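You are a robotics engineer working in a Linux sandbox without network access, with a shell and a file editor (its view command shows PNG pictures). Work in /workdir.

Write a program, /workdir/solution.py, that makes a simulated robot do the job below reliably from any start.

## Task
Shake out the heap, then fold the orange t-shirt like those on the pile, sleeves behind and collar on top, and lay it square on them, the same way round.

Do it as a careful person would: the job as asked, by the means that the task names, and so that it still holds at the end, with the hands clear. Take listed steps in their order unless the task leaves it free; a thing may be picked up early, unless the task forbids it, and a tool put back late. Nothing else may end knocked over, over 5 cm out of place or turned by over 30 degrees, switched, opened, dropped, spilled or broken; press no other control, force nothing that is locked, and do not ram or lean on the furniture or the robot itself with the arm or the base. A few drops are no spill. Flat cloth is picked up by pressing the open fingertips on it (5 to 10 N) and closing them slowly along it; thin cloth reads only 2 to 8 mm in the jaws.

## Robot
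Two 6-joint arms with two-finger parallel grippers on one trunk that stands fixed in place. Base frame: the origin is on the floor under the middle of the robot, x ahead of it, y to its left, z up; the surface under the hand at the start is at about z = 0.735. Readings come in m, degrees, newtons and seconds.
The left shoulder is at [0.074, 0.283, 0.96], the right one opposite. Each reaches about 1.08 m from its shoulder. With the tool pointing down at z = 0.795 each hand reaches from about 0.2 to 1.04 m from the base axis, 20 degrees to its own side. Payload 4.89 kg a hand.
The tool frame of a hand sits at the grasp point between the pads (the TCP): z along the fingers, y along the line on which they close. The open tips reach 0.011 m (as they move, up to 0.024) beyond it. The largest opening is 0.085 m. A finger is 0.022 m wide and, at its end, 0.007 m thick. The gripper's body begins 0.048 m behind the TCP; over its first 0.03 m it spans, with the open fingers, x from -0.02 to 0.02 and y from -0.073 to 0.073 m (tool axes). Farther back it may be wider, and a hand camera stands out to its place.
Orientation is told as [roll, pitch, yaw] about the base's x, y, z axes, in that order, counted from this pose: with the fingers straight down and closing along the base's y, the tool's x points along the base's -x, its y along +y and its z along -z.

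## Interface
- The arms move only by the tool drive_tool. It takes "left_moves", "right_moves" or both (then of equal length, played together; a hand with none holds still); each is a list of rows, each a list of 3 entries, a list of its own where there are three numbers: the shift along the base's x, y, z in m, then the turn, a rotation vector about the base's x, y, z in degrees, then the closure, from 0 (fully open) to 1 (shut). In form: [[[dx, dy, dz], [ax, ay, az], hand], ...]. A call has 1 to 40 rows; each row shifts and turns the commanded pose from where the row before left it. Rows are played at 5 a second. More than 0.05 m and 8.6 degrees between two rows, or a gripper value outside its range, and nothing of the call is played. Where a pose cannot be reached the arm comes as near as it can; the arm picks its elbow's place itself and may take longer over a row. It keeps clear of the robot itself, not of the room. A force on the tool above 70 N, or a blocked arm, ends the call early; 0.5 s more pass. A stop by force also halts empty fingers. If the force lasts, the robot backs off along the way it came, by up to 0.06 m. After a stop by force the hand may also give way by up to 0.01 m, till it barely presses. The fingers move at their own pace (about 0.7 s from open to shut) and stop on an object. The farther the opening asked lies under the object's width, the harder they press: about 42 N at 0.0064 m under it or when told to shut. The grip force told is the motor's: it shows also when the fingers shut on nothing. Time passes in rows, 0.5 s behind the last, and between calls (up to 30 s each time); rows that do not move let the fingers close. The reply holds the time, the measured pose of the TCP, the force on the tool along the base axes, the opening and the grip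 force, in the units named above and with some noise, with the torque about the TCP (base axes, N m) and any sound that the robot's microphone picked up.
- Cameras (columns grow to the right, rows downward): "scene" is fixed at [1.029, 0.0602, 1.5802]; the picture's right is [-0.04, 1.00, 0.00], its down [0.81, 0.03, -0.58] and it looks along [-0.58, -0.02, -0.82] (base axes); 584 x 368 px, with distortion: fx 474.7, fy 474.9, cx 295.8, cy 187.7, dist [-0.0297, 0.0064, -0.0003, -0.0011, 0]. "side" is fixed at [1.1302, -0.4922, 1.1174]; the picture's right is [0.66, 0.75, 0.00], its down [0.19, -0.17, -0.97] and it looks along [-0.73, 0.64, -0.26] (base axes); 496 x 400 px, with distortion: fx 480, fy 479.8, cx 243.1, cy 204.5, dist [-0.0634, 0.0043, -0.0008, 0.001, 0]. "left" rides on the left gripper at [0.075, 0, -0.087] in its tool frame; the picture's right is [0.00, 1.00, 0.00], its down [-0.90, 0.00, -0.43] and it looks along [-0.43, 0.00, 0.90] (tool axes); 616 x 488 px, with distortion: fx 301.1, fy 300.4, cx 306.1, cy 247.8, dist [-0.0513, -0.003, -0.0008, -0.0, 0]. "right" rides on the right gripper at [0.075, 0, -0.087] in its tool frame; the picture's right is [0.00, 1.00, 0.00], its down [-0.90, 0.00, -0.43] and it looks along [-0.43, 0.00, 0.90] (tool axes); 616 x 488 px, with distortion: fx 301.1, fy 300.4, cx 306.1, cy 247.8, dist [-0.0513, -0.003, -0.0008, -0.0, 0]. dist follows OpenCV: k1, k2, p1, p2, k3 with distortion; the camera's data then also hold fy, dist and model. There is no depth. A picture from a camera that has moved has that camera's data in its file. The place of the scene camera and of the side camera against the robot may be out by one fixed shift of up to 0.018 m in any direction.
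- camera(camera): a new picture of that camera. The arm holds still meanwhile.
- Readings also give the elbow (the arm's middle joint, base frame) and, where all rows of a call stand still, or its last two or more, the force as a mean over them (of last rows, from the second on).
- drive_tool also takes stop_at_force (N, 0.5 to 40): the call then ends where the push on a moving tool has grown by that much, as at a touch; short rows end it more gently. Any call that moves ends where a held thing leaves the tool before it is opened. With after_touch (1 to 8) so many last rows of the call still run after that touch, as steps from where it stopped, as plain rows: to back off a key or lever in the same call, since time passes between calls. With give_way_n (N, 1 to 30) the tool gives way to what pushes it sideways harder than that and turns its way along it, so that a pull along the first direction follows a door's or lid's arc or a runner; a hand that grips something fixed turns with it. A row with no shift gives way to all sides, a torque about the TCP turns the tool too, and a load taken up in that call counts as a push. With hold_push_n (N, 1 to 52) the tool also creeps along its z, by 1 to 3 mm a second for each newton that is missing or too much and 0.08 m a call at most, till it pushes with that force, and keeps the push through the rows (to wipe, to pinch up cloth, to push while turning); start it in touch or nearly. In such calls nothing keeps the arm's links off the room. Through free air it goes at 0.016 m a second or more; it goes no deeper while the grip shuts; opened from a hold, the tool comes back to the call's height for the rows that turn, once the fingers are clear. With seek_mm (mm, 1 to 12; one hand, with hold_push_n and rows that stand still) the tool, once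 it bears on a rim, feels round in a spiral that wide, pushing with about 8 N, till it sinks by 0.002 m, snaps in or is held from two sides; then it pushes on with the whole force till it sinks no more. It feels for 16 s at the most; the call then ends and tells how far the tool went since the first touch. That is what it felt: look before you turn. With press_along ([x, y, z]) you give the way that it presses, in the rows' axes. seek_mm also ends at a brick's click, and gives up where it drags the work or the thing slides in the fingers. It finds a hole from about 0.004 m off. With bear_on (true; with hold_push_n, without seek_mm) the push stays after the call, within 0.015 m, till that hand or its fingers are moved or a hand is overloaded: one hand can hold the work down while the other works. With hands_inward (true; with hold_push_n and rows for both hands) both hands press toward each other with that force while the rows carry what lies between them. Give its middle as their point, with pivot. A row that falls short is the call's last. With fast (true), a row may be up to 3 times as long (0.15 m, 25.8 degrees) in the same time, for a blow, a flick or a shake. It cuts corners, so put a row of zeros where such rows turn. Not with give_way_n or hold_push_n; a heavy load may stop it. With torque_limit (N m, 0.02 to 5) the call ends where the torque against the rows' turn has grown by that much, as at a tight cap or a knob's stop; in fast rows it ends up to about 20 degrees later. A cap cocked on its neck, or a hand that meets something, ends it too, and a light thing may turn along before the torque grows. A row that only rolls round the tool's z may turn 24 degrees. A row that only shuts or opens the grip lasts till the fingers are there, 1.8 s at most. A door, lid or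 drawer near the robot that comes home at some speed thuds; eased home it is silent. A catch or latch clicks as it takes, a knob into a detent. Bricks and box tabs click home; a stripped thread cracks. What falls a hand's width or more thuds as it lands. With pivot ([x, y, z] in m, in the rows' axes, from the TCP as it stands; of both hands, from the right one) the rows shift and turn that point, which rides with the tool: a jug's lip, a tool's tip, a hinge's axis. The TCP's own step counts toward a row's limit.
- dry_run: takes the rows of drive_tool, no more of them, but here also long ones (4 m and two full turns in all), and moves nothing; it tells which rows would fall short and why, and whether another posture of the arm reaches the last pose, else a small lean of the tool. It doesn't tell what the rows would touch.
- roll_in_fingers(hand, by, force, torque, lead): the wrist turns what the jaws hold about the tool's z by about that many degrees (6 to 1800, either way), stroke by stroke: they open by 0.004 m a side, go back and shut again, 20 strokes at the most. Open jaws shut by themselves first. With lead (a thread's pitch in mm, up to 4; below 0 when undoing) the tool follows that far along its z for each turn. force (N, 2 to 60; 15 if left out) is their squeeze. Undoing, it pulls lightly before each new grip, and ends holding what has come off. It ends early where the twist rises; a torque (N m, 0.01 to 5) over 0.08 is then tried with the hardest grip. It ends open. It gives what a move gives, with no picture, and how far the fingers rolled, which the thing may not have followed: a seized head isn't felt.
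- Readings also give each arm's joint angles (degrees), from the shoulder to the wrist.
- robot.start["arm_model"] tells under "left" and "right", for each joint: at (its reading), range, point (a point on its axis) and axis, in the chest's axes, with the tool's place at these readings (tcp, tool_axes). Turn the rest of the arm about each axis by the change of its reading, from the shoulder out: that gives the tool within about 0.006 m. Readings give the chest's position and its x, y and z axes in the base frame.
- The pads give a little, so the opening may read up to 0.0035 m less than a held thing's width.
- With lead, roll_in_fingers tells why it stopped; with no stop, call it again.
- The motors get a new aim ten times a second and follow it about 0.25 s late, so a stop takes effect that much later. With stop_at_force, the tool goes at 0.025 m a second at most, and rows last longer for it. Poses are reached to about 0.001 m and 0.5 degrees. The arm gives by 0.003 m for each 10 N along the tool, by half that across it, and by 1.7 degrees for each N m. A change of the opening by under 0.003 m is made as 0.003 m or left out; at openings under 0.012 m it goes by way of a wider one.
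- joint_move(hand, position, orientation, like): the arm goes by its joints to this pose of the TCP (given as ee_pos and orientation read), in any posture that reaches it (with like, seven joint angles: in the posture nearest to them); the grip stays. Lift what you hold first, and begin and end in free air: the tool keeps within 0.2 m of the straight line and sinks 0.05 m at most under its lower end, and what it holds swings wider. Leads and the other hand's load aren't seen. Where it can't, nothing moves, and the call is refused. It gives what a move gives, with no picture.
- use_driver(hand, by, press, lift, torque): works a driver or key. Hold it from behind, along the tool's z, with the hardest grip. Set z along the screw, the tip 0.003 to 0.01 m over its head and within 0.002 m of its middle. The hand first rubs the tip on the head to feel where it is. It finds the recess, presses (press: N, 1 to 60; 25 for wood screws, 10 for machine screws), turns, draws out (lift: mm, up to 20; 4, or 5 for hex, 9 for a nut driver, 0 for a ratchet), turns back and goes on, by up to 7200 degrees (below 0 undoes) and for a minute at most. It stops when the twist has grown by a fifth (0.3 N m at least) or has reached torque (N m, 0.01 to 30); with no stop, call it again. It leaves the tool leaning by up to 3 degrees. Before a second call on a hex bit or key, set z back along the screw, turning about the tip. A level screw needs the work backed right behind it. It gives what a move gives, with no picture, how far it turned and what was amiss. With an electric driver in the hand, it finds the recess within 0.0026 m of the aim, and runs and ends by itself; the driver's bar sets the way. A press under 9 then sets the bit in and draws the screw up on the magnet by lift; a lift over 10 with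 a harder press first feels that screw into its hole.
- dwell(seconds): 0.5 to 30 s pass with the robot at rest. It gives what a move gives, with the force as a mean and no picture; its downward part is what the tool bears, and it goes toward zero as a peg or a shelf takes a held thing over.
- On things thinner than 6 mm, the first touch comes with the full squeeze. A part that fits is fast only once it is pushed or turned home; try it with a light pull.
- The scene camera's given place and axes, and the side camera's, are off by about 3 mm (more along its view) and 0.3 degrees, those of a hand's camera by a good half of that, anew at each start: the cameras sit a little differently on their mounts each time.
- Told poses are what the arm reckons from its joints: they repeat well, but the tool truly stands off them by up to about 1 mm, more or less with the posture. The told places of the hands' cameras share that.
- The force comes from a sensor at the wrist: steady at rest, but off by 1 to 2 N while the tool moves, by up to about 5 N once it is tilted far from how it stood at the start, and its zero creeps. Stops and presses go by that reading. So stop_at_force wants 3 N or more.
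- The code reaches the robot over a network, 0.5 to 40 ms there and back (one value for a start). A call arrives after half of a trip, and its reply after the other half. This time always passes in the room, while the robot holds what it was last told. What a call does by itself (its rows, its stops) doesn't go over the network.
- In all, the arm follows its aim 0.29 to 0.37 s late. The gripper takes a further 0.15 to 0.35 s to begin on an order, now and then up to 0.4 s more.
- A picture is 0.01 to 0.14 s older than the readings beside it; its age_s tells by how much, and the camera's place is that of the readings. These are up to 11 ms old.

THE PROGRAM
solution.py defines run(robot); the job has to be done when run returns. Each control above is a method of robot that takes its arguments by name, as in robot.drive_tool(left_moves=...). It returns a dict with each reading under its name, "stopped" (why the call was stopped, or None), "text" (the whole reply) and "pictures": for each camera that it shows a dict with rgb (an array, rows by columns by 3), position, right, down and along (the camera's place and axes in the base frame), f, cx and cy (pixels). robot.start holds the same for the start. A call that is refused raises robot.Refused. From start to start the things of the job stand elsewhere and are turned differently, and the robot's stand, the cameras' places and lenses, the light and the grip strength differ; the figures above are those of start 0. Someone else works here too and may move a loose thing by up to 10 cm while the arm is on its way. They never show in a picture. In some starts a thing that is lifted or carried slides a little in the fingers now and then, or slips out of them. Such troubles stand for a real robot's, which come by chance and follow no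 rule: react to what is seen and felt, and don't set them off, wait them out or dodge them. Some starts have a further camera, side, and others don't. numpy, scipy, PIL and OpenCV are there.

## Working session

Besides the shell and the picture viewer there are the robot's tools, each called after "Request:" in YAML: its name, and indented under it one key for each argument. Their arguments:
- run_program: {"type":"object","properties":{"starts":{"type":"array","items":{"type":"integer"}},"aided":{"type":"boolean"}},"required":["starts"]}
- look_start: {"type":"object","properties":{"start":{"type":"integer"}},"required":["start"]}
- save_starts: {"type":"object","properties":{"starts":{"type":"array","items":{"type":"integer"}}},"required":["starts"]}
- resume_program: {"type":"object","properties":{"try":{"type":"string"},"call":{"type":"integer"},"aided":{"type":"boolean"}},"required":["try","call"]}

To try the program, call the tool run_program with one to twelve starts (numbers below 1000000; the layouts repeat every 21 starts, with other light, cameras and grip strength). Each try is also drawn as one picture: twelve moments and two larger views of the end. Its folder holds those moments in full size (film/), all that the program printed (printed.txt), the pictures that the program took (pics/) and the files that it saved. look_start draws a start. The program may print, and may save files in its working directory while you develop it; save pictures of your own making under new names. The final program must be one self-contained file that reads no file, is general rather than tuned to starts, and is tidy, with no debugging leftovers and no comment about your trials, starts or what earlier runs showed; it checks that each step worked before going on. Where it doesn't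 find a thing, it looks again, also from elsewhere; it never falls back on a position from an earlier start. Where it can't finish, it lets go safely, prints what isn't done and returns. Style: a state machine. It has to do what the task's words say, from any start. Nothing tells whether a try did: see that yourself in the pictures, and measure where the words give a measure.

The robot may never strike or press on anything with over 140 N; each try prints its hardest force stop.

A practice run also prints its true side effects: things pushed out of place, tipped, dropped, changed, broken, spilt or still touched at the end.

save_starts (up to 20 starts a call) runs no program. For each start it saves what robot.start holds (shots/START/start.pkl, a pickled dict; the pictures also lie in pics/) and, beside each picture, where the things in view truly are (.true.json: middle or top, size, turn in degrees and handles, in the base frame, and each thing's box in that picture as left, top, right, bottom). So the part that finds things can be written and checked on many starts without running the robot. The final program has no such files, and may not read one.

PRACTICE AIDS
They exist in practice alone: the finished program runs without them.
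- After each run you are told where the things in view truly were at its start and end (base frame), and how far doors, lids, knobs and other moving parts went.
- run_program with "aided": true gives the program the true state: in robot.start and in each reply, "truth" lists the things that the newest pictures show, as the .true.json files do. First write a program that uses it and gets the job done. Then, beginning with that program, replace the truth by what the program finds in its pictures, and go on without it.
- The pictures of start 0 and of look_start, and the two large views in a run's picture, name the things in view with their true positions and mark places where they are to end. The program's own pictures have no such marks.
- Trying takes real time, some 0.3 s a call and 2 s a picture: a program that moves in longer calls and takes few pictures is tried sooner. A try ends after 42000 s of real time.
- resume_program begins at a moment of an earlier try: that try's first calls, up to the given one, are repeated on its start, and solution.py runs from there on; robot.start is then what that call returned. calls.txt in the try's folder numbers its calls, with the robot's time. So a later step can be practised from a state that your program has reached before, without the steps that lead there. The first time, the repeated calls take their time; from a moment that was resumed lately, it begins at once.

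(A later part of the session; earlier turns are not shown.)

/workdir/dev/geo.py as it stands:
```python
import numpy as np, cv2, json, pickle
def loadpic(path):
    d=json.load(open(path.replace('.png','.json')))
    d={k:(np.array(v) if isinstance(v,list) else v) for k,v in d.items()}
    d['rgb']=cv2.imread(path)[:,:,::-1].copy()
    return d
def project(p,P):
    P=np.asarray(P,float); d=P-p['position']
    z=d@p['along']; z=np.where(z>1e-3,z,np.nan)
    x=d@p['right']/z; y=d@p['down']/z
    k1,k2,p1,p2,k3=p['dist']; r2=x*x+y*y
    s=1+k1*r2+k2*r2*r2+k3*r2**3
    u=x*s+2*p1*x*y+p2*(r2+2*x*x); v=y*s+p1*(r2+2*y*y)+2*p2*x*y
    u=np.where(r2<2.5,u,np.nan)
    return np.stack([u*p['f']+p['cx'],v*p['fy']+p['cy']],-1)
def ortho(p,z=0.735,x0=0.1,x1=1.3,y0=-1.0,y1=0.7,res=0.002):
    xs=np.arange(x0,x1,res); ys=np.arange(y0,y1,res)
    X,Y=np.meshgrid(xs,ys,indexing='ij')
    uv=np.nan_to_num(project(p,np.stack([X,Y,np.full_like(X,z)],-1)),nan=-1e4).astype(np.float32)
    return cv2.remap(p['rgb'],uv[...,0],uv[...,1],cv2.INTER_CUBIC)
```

```bash
cd /workdir && sed -n 1,330p src/d_job.py
```

```text
# ---------------------------------------------------------------- the job

class State(Enum):
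    SURVEY = auto()
    INSPECT = auto()
    SHAKE_OUT = auto()
    PULL_NEARER = auto()
    SPREAD = auto()
    FOLD_RIGHT = auto()
    FOLD_LEFT = auto()
    LOCATE_PILE = auto()
    FETCH_PILE = auto()
    STACK = auto()
    PAT = auto()
    RETURN_PILE = auto()
    CHECK = auto()
    TAKE_BACK = auto()
    RECOVER = auto()
    FINISH = auto()
    END = auto()


TRIES = {State.INSPECT: 120, State.SHAKE_OUT: 28, State.SPREAD: 24, State.RECOVER: 20, State.TAKE_BACK: 3}

# The stages of folding: the shirt's outline, its least area, the largest error of the fit, and the step that follows.
STAGES = ((STRIP, 0.06, 0.0065, State.LOCATE_PILE), (HALF_FOLDED, 0.095, 0.0065, State.FOLD_LEFT),
          (FLAT, 0.12, 0.004, State.FOLD_RIGHT))

SEARCH_SPOTS = np.array([(0.6, 0.15), (0.55, -0.35), (0.75, -0.1), (0.65, -0.6), (0.45, -0.05)])

FOLD_LINE = 0.222  # from the neck points to where the strip is doubled
GRIP_WIDTH = 0.06  # the cloth that each of these pinches gathers
GRIP_SPAN = 0.104  # between the pinches that double the strip: far enough in to hold the tucked sides too

# The lay on the pile: fingertips along it from its middle, above it, and the share of the hands' final lean.
LAY_PATH = ((0.11, 0.235, 0), (0.105, 0.195, 0), (0.032, 0.135, 0.4), (-0.04, 0.07, 0.85), (-0.078, 0.03, 1),
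            (-0.078, 0.03, 1), (-0.083, 0.09, 1))

# The pats on the folded shirt: fingertips along the pile from its middle, above it, and apart.
PATS = ((-0.098, 0.011, OPEN), (-0.055, 0.014, OPEN), (-0.01, 0.014, OPEN), (0.035, 0.014, OPEN),
        (0.02, 0.016, 0.03), (-0.02, 0.016, 0.03), (-0.06, 0.016, 0.03))


class Job:
    def __init__(self, robot):
        self.robot, self.arms = robot, Arms(robot)
        self.visits = Counter()
        self.hem_x = self.lane_y = None     # where the open shirt is to lie
        self.where = SEARCH_SPOTS[0]        # where to look for the shirt first
        self.shirt = self.fit = None        # the shirt as last seen, and the shape laid on it
        self.pile = self.pile_home = None   # the pile as last seen, and as it stood if it has been fetched
        self.doubted = False                # whether the last pick was broken off for a second look
        self.hem_is_next = False            # whether the shirt has been made ready to be spread by its hem
        self.shakes, self.stacked = 0, False

    def run(self):
        state = self.first
        while state is not State.END:
            note("==", state.name)
            self.visits[state] += 1
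            if self.visits[state] > TRIES.get(state, 12):
                print(f"{state.name} has been tried too often.")
                state = State.FINISH
            try:
                state = getattr(self, state.name.lower())()
            except (Trouble, self.robot.Refused) as trouble:
                print(f"{state.name}: {trouble}")
                note("!!", trouble)
                state = State.END if state is State.FINISH else State.RECOVER
        print("The shirt lies folded on the pile." if self.stacked else
              "Not done: the shirt does not lie neatly folded on the pile.")

    first = State.SURVEY

    # ---- looking

    def look_pose(self, hand, spot, height):
        """A pose that has a spot in the middle of the picture's free part, or as near to that as reach allows."""
        toward_middle = unit([0.6, -0.1 * SIDE[hand]] - spot)
        for shift, lean in product(np.arange(0, 0.6, 0.04), sorted(range(-39, 46, 3), key=lambda lean: abs(lean + 12))):
            ahead = height * np.mean(np.tan(np.radians([lean - 14, lean + 32])))
            camera = np.array([*(spot + shift * toward_middle - ahead * X), TABLE_Z + height])
            tip = camera - leaning(lean * X).apply(CAMERA)
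            if self.arms.in_reach(hand, tip, leaning(lean * X)):
                return self.arms.pose(hand, tip[:2], tip[2] - TABLE_Z, leaning(lean * X))
        raise OutOfReach(f"the {hand} camera cannot be brought over {np.round(spot, 2)}")

    def parked(self, hand):
        return Leg({hand: self.arms.pose(hand, [0.52, SIDE[hand] * 0.38], 0.32, turned(0))}, OPEN)

    def travel(self, poses):
        """Open the hands and take them to poses, clear of the table and of each other; the rest is parked."""
        arms = self.arms

        def rise(hands, upright=False):
            turns = {hand: arms.aim[hand][1] for hand in hands if arms.tip(hand)[2] < TABLE_Z + 0.13}
            return Leg({hand: arms.pose(hand, arms.tip(hand)[:2], 0.14, turned(turn.as_euler("xyz", degrees=True)[2]) if upright else turn)
                        for hand, turn in turns.items()})

        parked = {hand: self.parked(hand) for hand in HANDS}
        goal = Leg({**parked["left"].poses, **parked["right"].poses, **poses}, OPEN)
        ways = [[rise(HANDS)], [rise(HANDS, True)]]
        for first, upright in product(HANDS, (False, True)):
            second = other(first)
            ways += [[rise(HANDS, upright), parked[first], parked[second]],
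                     [rise([first], upright), parked[first], rise([second]), parked[second]]]
        arms.go(*arms.choose(lambda way: way + [goal], ways), goal)

    def look_at(self, spot, height, z):
        hand = "left" if spot[1] > -0.08 else "right"
        self.travel({hand: self.look_pose(hand, spot, height)})
        return self.arms.view(hand, z)

    def find(self, thing, spot, height, z):
        """The whole outline of a thing from above; where it is not at the spot, look from other places."""
        spots, found = [spot, *SEARCH_SPOTS], []
        while spots and len(found) < 3:
            patch = thing(self.look_at(spots.pop(0), height, z))
            if patch and patch.whole:
                return patch
            if patch:
                found.append(patch)
                spots.insert(0, patch.outline.min(axis=0) / 2 + patch.outline.max(axis=0) / 2 + 0.02 * X)
            height = 0.64
        if not found:
            raise Trouble(f"the {thing.__name__} is not to be seen")
        return max(found, key=lambda patch: patch.area)

    def find_pile(self, spot):
        fit = fit_whole(self.find(Plan.pile, spot, 0.42, PILE_TOP), PILE)
        note("pile", fit.origin, heading(fit.u), fit.error)
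        if fit.error > 0.005:
            raise Trouble("the pile's outline is not clear")
        self.pile = fit

    def on_pile(self, points, margin=0.0):
        offset = np.abs((points - self.pile.origin) @ np.column_stack([self.pile.u, self.pile.v]))
        return np.all(offset < np.array([FOLDED_LENGTH, FOLDED_WIDTH]) / 2 + margin, axis=-1)

    def shirt_on_pile(self):
        return self.on_pile(self.shirt.points, -0.02).sum() * CELL ** 2 > 0.003

    # ---- handling

    def pick(self, plan, options):
        """Take the shirt by the first option whose pinches and legs, given by `plan`, the arms can follow."""
        arms = self.arms

        def rehearsal(way):
            pinches, legs = plan(way[1])
            if any(self.on_pile(p.spot, 0.03) for p in pinches):
                raise OutOfReach("the pile is in the way")
            return way[0] + approach(pinches) + [over(pinches, 0.003)] + legs

        parking = [Leg({**self.parked("left").poses, **self.parked("right").poses})]
        detour, option = arms.choose(rehearsal, [(detour, option) for option in options for detour in ([], parking)])
        note("option", option, len(detour))
        pinches = plan(option)[0]
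        arms.go(*detour, *approach(pinches))
        self.doubted = not self.doubted and not all(
            arms.view(p.hand, TABLE_Z + 0.004).confirms(self.shirt, p.spot) for p in pinches)
        if self.doubted:
            raise Trouble("the shirt seems to have been moved")
        arms.take(pinches)
        return option

    def pick_and_move(self, plan, options):
        option = self.pick(plan, options)
        self.arms.go(*plan(option)[1])
        return option

    def corner_pinch(self, hand, corner, near_yaw, twist=0):
        """A pinch that closes from a corner of the shirt into the cloth."""
        way = self.shirt.inward(corner)
        depth = 0.012 + 0.004 * (self.visits[State.RECOVER] % 3)
        return self.arms.pinch(hand, corner + depth * way, closing_yaw(way, near_yaw) + twist, 0.042)

    def corners_to_shake_by(self):
        """The sleeves of a fairly open shirt, else the two corners that lie farthest apart; the left hand's first.

        If the shirt already lies stretched between those, the corner that is farthest aside replaces one in turn.
        """
        def left_first(pair):
            return sorted(pair, key=lambda corner: -corner @ direction(60))

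        corners = [corner for corner in self.shirt.corners() if not self.on_pile(corner, 0.045)]
        if len(corners) < 2:
            raise Trouble("the shirt has no free corners")
        if self.shirt.area > 0.11 and self.fit.error < 0.012 and self.shakes % 4:
            return left_first(min(corners, key=lambda corner: distance(corner, self.fit.at(-0.05, side * 0.24)))
                              for side in (1, -1))
        ends = left_first(max(combinations(corners, 2), key=lambda pair: distance(*pair)))
        aside = np.abs((corners - ends[0]) @ left_of(unit(ends[1] - ends[0])))
        if distance(*ends) < 0.42 or aside.max() < 0.1:
            return ends
        free = corners[np.argmax(aside)]
        ends = [end for end in ends if distance(end, free) > 0.18]
        return left_first([ends[self.shakes % len(ends)], free])

    def carried(self, pinches, middle, height, turn, span, **leg):
        """Both pinches at a height, `span` apart around a middle, turned together from how they lay."""
        across = span / 2 * direction(heading(pinches[0].spot - pinches[1].spot) + turn)
        return Leg({p.hand: self.arms.pose(p.hand, middle + sign * across, height, turned(p.yaw + turn), leans(X))
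                    for p, sign in zip(pinches, (1, -1))}, **leg)

    def hoist(self, pinches, middle, height, turn, span):
        """Legs that raise both pinches and bring them round to hang the shirt over a middle."""
        start = (pinches[0].spot + pinches[1].spot) / 2
        lying = distance(pinches[0].spot, pinches[1].spot)
        return [self.carried(pinches, start + (middle - start) * share, height * rise, turn * share,
                             lying + (span - lying) * share)
                for share, rise in ((0, 0.25), (0.3, 0.55), (0.65, 0.85), (1, 1))]

    def by_the_hem(self, spots, sideways):
        """Pinches on the hem's corners, and legs that hang the shirt and lay it out along the lane.

        Where the hands would have to cross for that, they swap corners and lay it `sideways` by so many degrees.
        """
        left, right = spots[::-1] if sideways else spots
        swing, span = wrapped(heading(left - right) - 90), distance(left, right) - 0.002
        if abs(swing) > 115:
            raise OutOfReach("the arms would cross")
        if sideways:
            stops = [(np.array([self.hem_x + 0.22, y]), height, share * sideways - swing) for y, height, share in (
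                (0.24, 0.47, 0.6), (0.24, 0.41, 0.6), (0.22, 0.25, 0.65), (0.02, 0.04, 1), (-0.02, 0.02, 1))]
        else:
            stops = [(np.array([self.hem_x + ahead, self.lane_y]), height, -swing) for ahead, height in (
                (0.48, 0.47), (0.47, 0.41), (0.32, 0.27), (0.06, 0.04), (0.02, 0.02))]
        yaws = [closing_yaw(left_of(left - right), -stops[-1][2] / 2 - SIDE[hand] * 20) for hand in HANDS]
        pinches = [self.arms.pinch(*each, 0.03) for each in zip(HANDS, (left, right), yaws)]
        return pinches, self.hoist(pinches, *stops[0], span) + [Leg(rows=3)] + [
            self.carried(pinches, *stop, span) for stop in stops[1:]]

    def fold_under(self, side, offsets, lifts, pull):
        """Lift the shirt along a fold line so that its side hangs, and lay it down on that side."""
        fit, shirt, arms = self.fit, self.shirt, self.arms
        out = side * fit.v
        shoulder = shirt.rim(fit.near(0, 0) - 0.06 * fit.u + offsets[0] * out, fit.u) - 0.014 * fit.u
        corner = fit.near(-SHIRT_LENGTH, side * SHIRT_WIDTH / 2)
        hem = shirt.rim(corner - (SHIRT_WIDTH / 2 - offsets[1]) * out + 0.05 * fit.u, -fit.u) + 0.015 * fit.u
        lifts = np.array(lifts)

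        def plan(option):
            roll, far = option
            pinches = [arms.pinch(hand, spot, heading(fit.u), 0.035) for hand, spot in ((far, shoulder), (other(far), hem))]

            def held(inward, heights, share, step):
                return Leg({p.hand: arms.pose(p.hand, p.spot - d * out, h, leaning(-share * roll * out) * p.turn, leans(fit.u))
                            for p, d, h in zip(pinches, np.broadcast_to(inward, 2), np.broadcast_to(heights, 2))},
                           step=step)

            return pinches, [held(0.3 * lifts, 0.5 * lifts, 0.3, 0.04), held(0.95 * lifts, lifts, 0.7, 0.04), Leg(),
                             held((0.07, 0.06), (0.09, 0.08), 0.85, 0.03), held(0.01, 0.03, 1, 0.03),
                             held(-pull, (0.016, 0.014), 1, 0.03)]

        nearer = sorted(HANDS, key=lambda hand: distance(shoulder + 0.05 * out, SHOULDER[hand][:2]))
        self.pick_and_move(plan, list(product((35, 25, 12), nearer)))
        arms.release(0.022 * out)
        self.where = fit.at(-SHIRT_LENGTH / 2, 0)
        return State.INSPECT

    def doubled(self, spot, u, height, tilts, lean=0, step=0.048):
        """Both hands on the fold of the doubled strip, keeping it taut; they lean alike, and only along the strip."""
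        extra, holds = leans_along(u, 40), {}
        for hand, tilt in zip(HANDS, tilts):
            out = SIDE[hand] * left_of(u)
            place = spot + (GRIP_SPAN / 2 + 0.003) * out
            holds[hand] = place, leaning(lean * u) * turned(heading(u) - SIDE[hand] * 90, (2 - tilt) * out)
            extra = extra[self.arms.in_reach(hand, np.array([*place, TABLE_Z + height]), leaning(extra) * holds[hand][1])]
            if not len(extra):
                raise OutOfReach(f"the {hand} hand cannot reach {np.round(place, 2)}")
        return Leg({hand: self.arms.pose(hand, place, height, leaning(extra[0]) * turn)
                    for hand, (place, turn) in holds.items()}, step=step)

    def lay_postures(self):
        """The hands' final lean along the pile and the tilt of each toward the other, the most upright first.

        The nearer the pile is to the robot, the more they have to lean to keep off its shoulder.
        """
        least = np.clip(500 * (self.pile.at(-0.09, 0.05)[0] - 0.335), -32, 0)
        return list(product(np.arange(least, -41, -8), ((12, 12), (20, 12), (28, 8), (24, 22))))

    def lay(self, posture, margin=0.0):
        """Legs that lay the doubled strip on the pile, open and rise; a margin rehearses them with less room."""
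        lean, tilts = posture
        legs = [self.doubled(self.pile.at(along - share * margin, 0), self.pile.u, PILE_Z - TABLE_Z + height,
                             np.array(tilts) - 100 * margin, share * lean, 0.03)
                for along, height, share in LAY_PATH]
        legs[-2].opening, legs[-2].rows = 0.035, 2
        return legs

    def follow_pile(self):
        """With the doubled strip hanging before the pile: whether the pile is found elsewhere than thought."""
        pile, rear = self.pile, PILE[PILE[:, 0] < 0.02]
        patches = [patch for patch in (self.arms.view(hand, PILE_TOP).pile() for hand in HANDS) if patch]
        if not patches:
            raise Trouble("the pile is no longer to be seen")
        fits = [Fit(patch, rear, pile.origin, pile.u) for patch in patches]
        note("follow", [(fit.origin - self.pile.origin, round(heading(fit.u) - heading(self.pile.u), 1), round(fit.error, 4)) for fit in fits])
        if any(fit.error < 0.008 and distance(fit.origin, pile.origin) < 0.012 and fit.u @ pile.u > 0.994 for fit in fits):
            return False
        self.pile = best(fits + [Fit(patch, rear, patch.centre + ahead * pile.u, pile.u)
                                 for patch, ahead in product(patches, (0, 0.04))])
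        return True

    def slide_pile(self, goal, u):
        """Slide the pile to a place and heading, with the open right fingers low against one of its long sides.

        It follows the fingers only while it is pushed square to that side, so the way is a gentle curve.
        """
        pile, arms = self.pile, self.arms
        way = pile.v * np.sign((goal - pile.origin) @ pile.v)
        ahead = (goal - pile.origin) @ way
        aside = np.clip((goal - pile.origin) @ left_of(way), -1.2 * ahead ** 2, 1.2 * ahead ** 2)
        turn = np.clip(wrapped(heading(u) - heading(pile.u)), -120 * ahead, 120 * ahead)
        curve = CubicHermiteSpline([0, 1], [pile.origin, pile.origin + ahead * way + aside * left_of(way)],
                                   [ahead * way, ahead * direction(heading(way) + turn)])
        yaw = closing_yaw(pile.u, heading(-way))

        def behind(share, gap, height=0.0035, step=0.048):
            push = unit(curve(share, 1))
            p = arms.pinch("right", curve(share) - (FOLDED_WIDTH / 2 + 0.004 + gap) * push,
                           yaw + wrapped(heading(push) - heading(way)), OPEN, height, 18 * push)
            return Leg({"right": (p.place, p.turn)}, step=step)

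        self.travel(behind(0, 0.035, 0.16).poses)
        arms.go(behind(0, 0.035, step=0.03), behind(0, 0, step=0.015),
                *(behind(share, 0, step=0.02) for share in np.linspace(0, 1, 9)[1:]),
```

```bash
cd /workdir && sed -n 331,600p src/d_job.py; cat dev/hook.py; cat dev/v2.py; cat dev/mk.sh
```

```text
                behind(1, 0.03), behind(1, 0.04, 0.16))

    # ---- states

    def survey(self):
        """Find the table's edges, the pile and the heap, and choose a free lane for folding."""
        arms = self.arms
        self.travel({"left": self.look_pose("left", np.array([0.53, 0.15]), 0.6),
                     "right": self.look_pose("right", np.array([0.44, -0.35]), 0.6)})
        left, right = (arms.view(hand, TABLE_Z) for hand in HANDS)
        sightings = [shirt for shirt in (left.shirt(), right.shirt()) if shirt]
        if sightings:
            self.where = max(sightings, key=lambda shirt: shirt.area).centre
        pile = arms.view("right", PILE_TOP).pile()
        self.pile = fit_whole(pile, PILE) if pile and pile.whole else None
        if not self.pile or self.pile.error > 0.003:
            self.find_pile(pile.centre if pile else SEARCH_SPOTS[1])
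        covered = np.any([shirt.mask for shirt in sightings] + [self.on_pile(GRID, 0.03)], axis=0)
        near_edge = right.table_edge(0, (-0.5, 0.1), (0.55, 0.12), covered)
        left_edge = left.table_edge(1, (0.42, 0.8), (0.1, 0.75), covered)
        arms.wall_y = right.table_edge(1, (0.4, 0.7), (self.pile.origin[1] - 0.12, -1.08), covered)
        self.hem_x = max(near_edge + 0.035, 0.34)
        self.lane_y = max(min(0.0, left_edge - 0.26), self.pile.patch.outline[:, 1].max() + 0.28)
        note("edges", near_edge, left_edge, arms.wall_y, "lane", self.hem_x, self.lane_y, "pile", self.pile.origin, heading(self.pile.u))
        return State.INSPECT

    def inspect(self):
        """Look at the shirt and tell from its outline what it needs next."""
        self.shirt = self.find(Plan.shirt, self.where, 0.6 if self.shakes else 0.42, TABLE_Z + 0.004)
        self.where = self.shirt.centre
        state = State.CHECK if self.shirt_on_pile() else self.next_on_table()
        return State.RETURN_PILE if self.pile_home and state is not State.LOCATE_PILE else state

    def next_on_table(self):
        shirt, print_spot = self.shirt, self.shirt.print_spot()
        for shape, least_area, most_error, state in STAGES:
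            self.fit = fit = fit_whole(shirt, shape, print_spot)
            note(state.name, "area", shirt.area, "error", fit.error, fit.origin, heading(fit.u), "print", print_spot, np.percentile(shirt.shape(fit.origin, fit.u)[:, :2], [0.5, 99.5], axis=0).T.ravel())
            if (print_spot is not None and shirt.area > least_area and abs(heading(fit.u)) < 20
                    and fit.error < most_error * (1 + 0.03 * self.shakes)):
                return state
        may_spread = self.hem_is_next or (self.shakes and print_spot is None)
        return State.SPREAD if may_spread and fit_hem(shirt) else State.SHAKE_OUT

    def shake_out(self):
        """Take the heap by two corners, stretch it, shake it and draw it over the table."""
        arms, corners = self.arms, self.corners_to_shake_by()
        x = max(self.hem_x, 0.38)
        hang = np.array([x + 0.13, self.lane_y])
        span = max(distance(*corners) - 0.024, 0.25)

        def turn(pinches):
            return wrapped(90 - heading(pinches[0].spot - pinches[1].spot))

        def plan(twists):
            near_yaw = (heading(corners[0] - corners[1]) - 90) / 2
            pinches = [self.corner_pinch(*each, near_yaw, twist) for each, twist in zip(zip(HANDS, corners), twists)]
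            return pinches, self.hoist(pinches, hang, 0.52, turn(pinches), span)

        def held(x, height, span, **leg):
            return self.carried(arms.holding, np.array([x, self.lane_y]), height, turn(arms.holding), span, **leg)

        try:
            self.pick_and_move(plan, [(0, 0), (25, 0), (-25, 0), (0, 180), (180, 0)])
        except OutOfReach:
            return State.PULL_NEARER
        arms.go(held(hang[0], 0.52, 0.62, step=0.02), stop_at_force=4)
        span = arms.tip("left")[1] - arms.tip("right")[1] - 0.015
        note("span", span)
        arms.go(*(held(hang[0] + reach, 0.52, span, step=0.15) for reach in (0, 0.09, -0.05, 0.09, -0.05, 0)), fast=True)
        arms.go(held(x, 0.44, span), Leg(rows=2), held(x, 0.38, span), held(x + 0.33, 0.04, span - 0.01))
        arms.release()
        self.shakes, self.hem_is_next = self.shakes + 1, True
        self.where = np.array([x + 0.22, self.lane_y])
        return State.INSPECT

    def pull_nearer(self):
        """One hand cannot reach its corner: the other hand draws that corner toward it."""
        corners = dict(zip(HANDS, self.corners_to_shake_by()))
        far = max(HANDS, key=lambda hand: distance(corners[hand], SHOULDER[hand][:2]))
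        hand, start = other(far), corners[far]
        way = np.array([self.hem_x + 0.22, self.lane_y + SIDE[far] * 0.2]) - start
        goal = start + unit(way) * min(np.linalg.norm(way), 0.3)

        def plan(twist):
            p = self.corner_pinch(hand, start, 0, twist)
            stops = ((p.spot, 0.06), ((p.spot + goal) / 2, 0.12), (goal, 0.025))
            return [p], [Leg({hand: self.arms.pose(hand, spot, height, p.turn)}) for spot, height in stops]

        self.travel({})
        self.pick_and_move(plan, (0, 25, -25, 180))
        self.arms.release()
        self.where = (goal + corners[hand]) / 2
        return State.INSPECT

    def spread(self):
        """Hang the shirt by its hem corners and draw it over the table, front up and collar away."""
        shirt, hem = self.shirt, fit_hem(self.shirt)
        back_up = shirt.print_spot() is None and (shirt.rim(hem.at(-0.4, 0), hem.u) - hem.origin) @ hem.u > -0.075
        spots = [shirt.rim(hem.near(-SHIRT_LENGTH, side * SHIRT_WIDTH / 2) - side * 0.011 * hem.v + 0.03 * hem.u, -hem.u)
                 + 0.006 * hem.u for side in ((-1, 1) if back_up else (1, -1))]
        try:
            sideways = self.pick_and_move(lambda sideways: self.by_the_hem(spots, sideways), (0, -90, -70))
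        except OutOfReach:
            return State.SHAKE_OUT
        self.arms.release(opening=0.04)
        self.hem_is_next = sideways != 0
        self.where = np.array([self.hem_x + SHIRT_LENGTH / 2, self.lane_y])
        return State.INSPECT

    def fold_right(self):
        return self.fold_under(-1, (0.07, 0.078), (0.17, 0.12), 0.035)

    def fold_left(self):
        return self.fold_under(1, (0.079, 0.084), (0.145, 0.115), 0.008)

    def locate_pile(self):
        self.find_pile(self.pile.origin)
        return State.STACK

    def fetch_pile(self):
        """Both hands cannot get over the pile: slide it next to the strip, for the time being."""
        pile = self.pile
        self.pile_home = self.pile_home or pile
        turn = np.clip(15 - heading(pile.u), -35, 35)
        chord = direction(heading(pile.v) + turn / 2)
        goal = pile.origin + chord * max(self.shirt.outline[:, 1].min() - 0.22 - pile.origin[1], 0.04) / chord[1]
        self.slide_pile(goal, direction(heading(pile.u) + turn))
        self.find_pile(goal)
        return State.INSPECT

    def stack(self):
        """Lift the strip by its middle so that it hangs in two, and lay it on the pile, collar up."""
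        fit, arms = self.fit, self.arms
        middle = np.mean([self.shirt.rim(fit.near(0, 0) - FOLD_LINE * fit.u, SIDE[hand] * fit.v) for hand in HANDS], axis=0)

        def lift(tilts):
            return [self.doubled(middle + 0.01 * fit.u, fit.u, 0.1, tilts), self.doubled(middle, fit.u, 0.29, tilts)]

        def plan(posture):
            outs = [SIDE[hand] * fit.v for hand in HANDS]
            pinches = [arms.pinch(hand, middle + GRIP_SPAN / 2 * out, heading(-out), GRIP_WIDTH, 0.0005, -tilt * out)
                       for hand, out, tilt in zip(HANDS, outs, posture[1])]
            return pinches, lift(posture[1]) + self.lay(posture, 0.012)

        try:
            posture = self.pick(plan, self.lay_postures())
        except OutOfReach:
            return State.FETCH_PILE
        tilts = posture[1]
        arms.go(*lift(tilts))
        for _ in range(4):
            arms.go(self.lay(posture)[0], Leg(rows=2))
            if not self.follow_pile():
                break
            posture = arms.choose(lambda each: self.lay(each, 0.012), sorted(self.lay_postures(), key=lambda each: distance(each[1], tilts)))
        legs = self.lay(posture)
        arms.go(*legs[:-2])
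        arms.holding = []
        self.where = self.pile.origin
        arms.go(*legs[-2:])
        return State.PAT

    def pat(self):
        """Pat the folded shirt flat, beginning at the fold by which it was held."""
        pile, arms = self.pile, self.arms

        def above(along, height, opening, step=0.048):
            height += PILE_Z - TABLE_Z + finger_reach(opening) - TIP
            pose = arms.pose("right", pile.at(along, 0), height, turned(heading(pile.u)), leans_along(pile.u, 50))
            return Leg({"right": pose}, opening, step)

        self.travel(above(PATS[0][0], 0.12, OPEN).poses)
        arms.go(*(leg for along, height, opening in PATS for leg in (
            above(along, 0.06, opening), above(along, height, opening, 0.025), Leg(), above(along, 0.06, opening))))
        return State.INSPECT

    def return_pile(self):
        """Slide the pile back to where it stood, and follow it by the outline of what lies on top."""
        home = self.pile_home
        thing, z = (Plan.shirt, PACKET_TOP) if self.shirt_on_pile() else (Plan.pile, PILE_TOP)
        top = self.find(thing, self.pile.origin, 0.5, z).shape(self.pile.origin, self.pile.u)
        self.slide_pile(home.origin, home.u)
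        self.pile = Fit(self.find(thing, home.origin, 0.5, z), top, home.origin, home.u)
        note("returned", self.pile.origin - home.origin, heading(self.pile.u) - heading(home.u), self.pile.error)
        if thing is Plan.shirt:
            self.where = self.pile.origin
        if abs((self.pile.origin - home.origin) @ self.pile.v) < 0.02:
            self.pile_home = None
        return State.INSPECT

    def check(self):
        """Measure the folded shirt against the pile under it; each fault counts as a share of what is allowed."""
        self.shirt = packet = self.find(Plan.shirt, self.pile.origin, 0.5, PACKET_TOP)
        shape, half = packet.shape(self.pile.origin, self.pile.u), np.array([FOLDED_LENGTH, FOLDED_WIDTH]) / 2
        low, high = np.percentile(shape[:, :2], [0.5, 99.5], axis=0)
        sides = [(shape[:, :2] @ out)[shape[:, 2:] @ out > 0.7] for out in (-X, Y, -Y)]
        print_spot, front_up = packet.print_spot(), packet.print_spot() is not None and not packet.plan.pile()
        faults = {"size and edges": np.abs([low + half, high - half, high - low - 2 * half]).max() / 0.025,
                  "sticking out": max(np.percentile(side, 98) - np.median(side) for side in sides) / 0.015,
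                  "squareness": (1 - packet.area / np.prod(high - low)) / 0.195,
                  "chest in the middle": abs((print_spot - packet.centre) @ self.pile.v) / 0.018 if front_up else np.inf}
        note("at", self.pile.origin, heading(self.pile.u))
        note("packet", np.c_[low, high].ravel(), high - low, "fill", packet.area / np.prod(high - low), "misfit", faults["size and edges"] * 0.025, "out", faults["sticking out"] * 0.015, packet.print_spot(), packet.plan.pile())
        note("faults", np.array(list(faults.values())))
        worst = max(faults, key=faults.get)
        self.stacked = faults[worst] < 1
        if not self.stacked:
            print(f"The folded shirt is not neat enough: {worst}.")
        return State.FINISH if self.stacked else State.TAKE_BACK

    def take_back(self):
        """Lift the shirt off the pile with one hand, and lay it out to begin again."""
        shirt, arms = self.shirt, self.arms
        inner = GRID[morph(shirt.mask, cv2.MORPH_ERODE, 0.012)]
        inner = inner[self.on_pile(inner, -0.025)]
        if not len(inner):
            return State.SHAKE_OUT
        spot = inner[np.argmax(inner @ (self.pile.u + self.pile.v))]
        self.travel({})
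        p = arms.pinch("right", spot, heading(self.pile.u), 0.04, PILE_Z - TABLE_Z + 0.002)
        arms.go(*approach([p]))
        arms.take([p])
        self.lay_out(p)
        return State.INSPECT

    def lay_out(self, p):
        """Hang the shirt from one hand and draw it along the lane, so that it comes to lie long."""
        arms, slant = self.arms, np.array([-0.18, 0.12 * SIDE[p.hand]])
        arms.holding = [p]
        self.where = np.array([self.hem_x + 0.26, self.lane_y])
        stops = ((arms.tip(p.hand)[:2], 0.35), (self.where, 0.55), (self.where - slant, 0.46), (self.where + slant, 0.03))
        arms.go(*(Leg({p.hand: arms.pose(p.hand, spot, height, turned(np.clip(p.yaw, -90, 90)))}) for spot, height in stops))
        arms.release()

    def put_down(self):
        """Let go of whatever is held: on the spot if the hands are low, else back where it was taken."""
        arms = self.arms
        pinches, arms.holding = arms.holding, []
        if not pinches:
            return
        hands = [p.hand for p in pinches]
        height = min(arms.tip(hand)[2] for hand in hands) - TABLE_Z
        if height > 0.1:
            back = [replace(over(pinches, lift), opening=None) for lift in (max(height - 0.1, 0.03), 0.03)]
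            with suppress(Trouble):
                arms.go(*arms.choose(list, (back, back[1:], [Leg(arms.shifted(hands, [0, 0, 0.08 - height]))])))
        arms.holding = pinches
        arms.release(opening=0.04)

    def recover(self):
        self.put_down()
        return State.INSPECT if self.lane_y is not None else State.SURVEY

    def finish(self):
        """Let go, put the pile back if it was fetched, and take the hands away."""
        self.put_down()
        if self.pile_home:
            self.return_pile()
        self.travel({})
        return State.END


def run(robot):
    Job(robot).run()


# ---- development only
import time as _time, pickle as _pickle
np.set_printoptions(precision=3, suppress=True, linewidth=200)
_log = open('log.txt', 'a')
def note(*a):
    print(*[round(float(x), 4) if isinstance(x, (float, np.floating)) else x for x in a], file=_log, flush=True)
class _Spy:
    def __init__(s, r):
        s.r = r; s.start = r.start; s.Refused = r.Refused; s.n = 0
    def drive_tool(s, **kw):
        t = _time.time(); L = s.r.drive_tool(**kw); s.n += 1
        hs = [h for h in HANDS if h + '_moves' in kw]
        extra = [l for l in L['text'].split('\n') if ':' not in l[:22] and 'joints allow' not in l]
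        note(' #%d t=%.1f r%.0f' % (s.n, L['clock'], _time.time() - t), *[f"{h[0]}{np.array(L[h+'_ee_pos'])}{np.round(L[h+'_orientation']).astype(int)} Fz{L[h+'_force'][2]} o{L[h+'_opening']*1000:.1f} g{L[h+'_gripper_force']:.0f}" for h in hs], L['stopped'] or '', *extra)
        if SNAP and any(kw[h + '_moves'][-1][2] == 1 for h in hs) and L[hs[0] + '_ee_pos'][2] > 0.764:
            s.snap()
        return L
    def snap(s):
        for c in ('side', 'scene'):
            if c in s.start['pictures'] or c == 'scene': s.camera(camera=c, quiet=True)
    def camera(s, quiet=False, **kw):
        L = s.r.camera(**kw); s.n += 1
        for t in L.get('truth') or []:
            if 'orange' in t['name'] and not quiet: note('   truth', {k: v for k, v in t.items() if k in ('top_z', 'own_corners', 'lies_open', 'neck')})
        return L
    def dry_run(s, **kw):
        L = s.r.dry_run(**kw); s.n += 1
        if 'fall short' in L['text']: note('   dry', L['text'][:260].replace('\n', ' | '))
        return L
    def __getattr__(s, k): return getattr(s.r, k)
SNAP = True
def run(robot):
    spy = _Spy(robot); job = Job(spy)
    if 'setup' in globals(): setup(job)
    job.run(); spy.snap()
SNAP=False
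TRIES[State.SHAKE_OUT]=4; TRIES[State.TAKE_BACK]=0; TRIES[State.RECOVER]=4
#!/bin/bash
# mk.sh [extra files]: development build
cd /workdir; cat src/a_head.py src/b_see.py src/c_move.py src/d_job.py dev/hook.py "$@" > solution.py; python3 -m py_compile solution.py; date
```

```bash
cd /workdir && S=300 python3 dev/fin.py 032_start4200 032_start4203 032_start4205 032_start4206 032_start4207 032_start4208 032_start4209 032_start4210 032_start4211 032_start4214 032_start4216 032_start4217; cat dev/fin.py; cat dev/xr.py
```

```text
# fin.py run...: for each run the last plan view of the packet (pile outline in yellow), and the last scene/side crops
exec(open('dev/t6.py').read().split("if __name__")[0])
import re,json,os
from geo import project
ims=[]; S=int(os.environ.get('S',330))
for r in sys.argv[1:]:
    fs=sorted(glob.glob(f'runs/{r}/pics/*.png')); J=[json.load(open(f[:-3]+'json')) for f in fs]
    hand=[f for f in fs if f.endswith(('right.png','left.png'))][-1]
    pl=Plan(loadpic(hand),PACKET_TOP); s=pl.shirt()
    lines=[]; o=s.centre
    if os.path.exists(f'runs/{r}/log.txt'):
        log=open(f'runs/{r}/log.txt').read()
        m=re.findall(r'^at \[\s*(\S+)\s+(\S+?)\s*\] (\S+)',log,re.M) or re.findall(r'^pile \[\s*(\S+)\s+(\S+?)\s*\] (\S+)',log,re.M)
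        p=np.array([float(m[-1][0]),float(m[-1][1])]); u=direction(float(m[-1][2]))
        if np.linalg.norm(p-o)<0.05: lines=[p+PILE[:,:2]@np.vstack([u,left_of(u)])]
    im=show(pl,c=o,R=0.16,S=S,lines=lines); cv2.putText(im,r,(4,16),0,0.55,(255,255,255),1); ims.append(im)
    for cam in ('scene','side'):
        c=[f for f in fs if cam in f]
        if not c: ims.append(im*0); continue
        p=loadpic(c[-1]); q=project(p,[*o,0.78]).astype(int); h=int(0.17*p['f']/np.linalg.norm(p['position']-[*o,0.78]))
        big=cv2.copyMakeBorder(p['rgb'],600,600,600,600,0); q=np.clip(q,-300,900)
        ims.append(cv2.resize(big[q[1]+600-h:q[1]+600+h,q[0]+600-h:q[0]+600+h],(S,S),interpolation=cv2.INTER_CUBIC))
sheet(ims,6 if len(ims)>9 else 3)
import re,glob,sys,numpy as np
for r in sys.argv[1:]:
  for f in sorted(glob.glob(f'/workdir/runs/{r}*/log.txt')):
    log=open(f).read(); name=f.split('/')[3].replace('start','')
    if 'follow' not in log: print(name,'no lay',re.findall(r'^!! (.*)',log,re.M)[:2]); continue
    pre=log[:log.index('follow')]; L=[l for l in pre.split('\n') if l.startswith(' #')]
    o='/'.join(re.findall(r' o([\d.]+)',L[-1])); F='/'.join(re.findall(r'Fz(\S+)',L[-3]))
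    post=log[log.index('follow'):]
    pk=re.findall(r'^packet \[(.*?)\] \[(.*?)\] fill (\S+) misfit \S+ out (\S+)',post,re.M); fa=re.findall(r'^faults (.*)',post,re.M)
    top=re.findall(r"top_z': ([\d.]+)",post[post.index('== CHECK'):]) if '== CHECK' in post else []
    print(name.ljust(9),o,'F',F.ljust(8),*(["%4d"%round(1000*float(x)) for x in (pk[0][0]+' '+pk[0][1]).split()] if pk else []),'|',*(pk[0][2:] if pk else ''),fa[:1],top[:1],re.findall(r'variant (.*)',log),len(re.findall(r'^!! (.*)',log,re.M)) or '')
```

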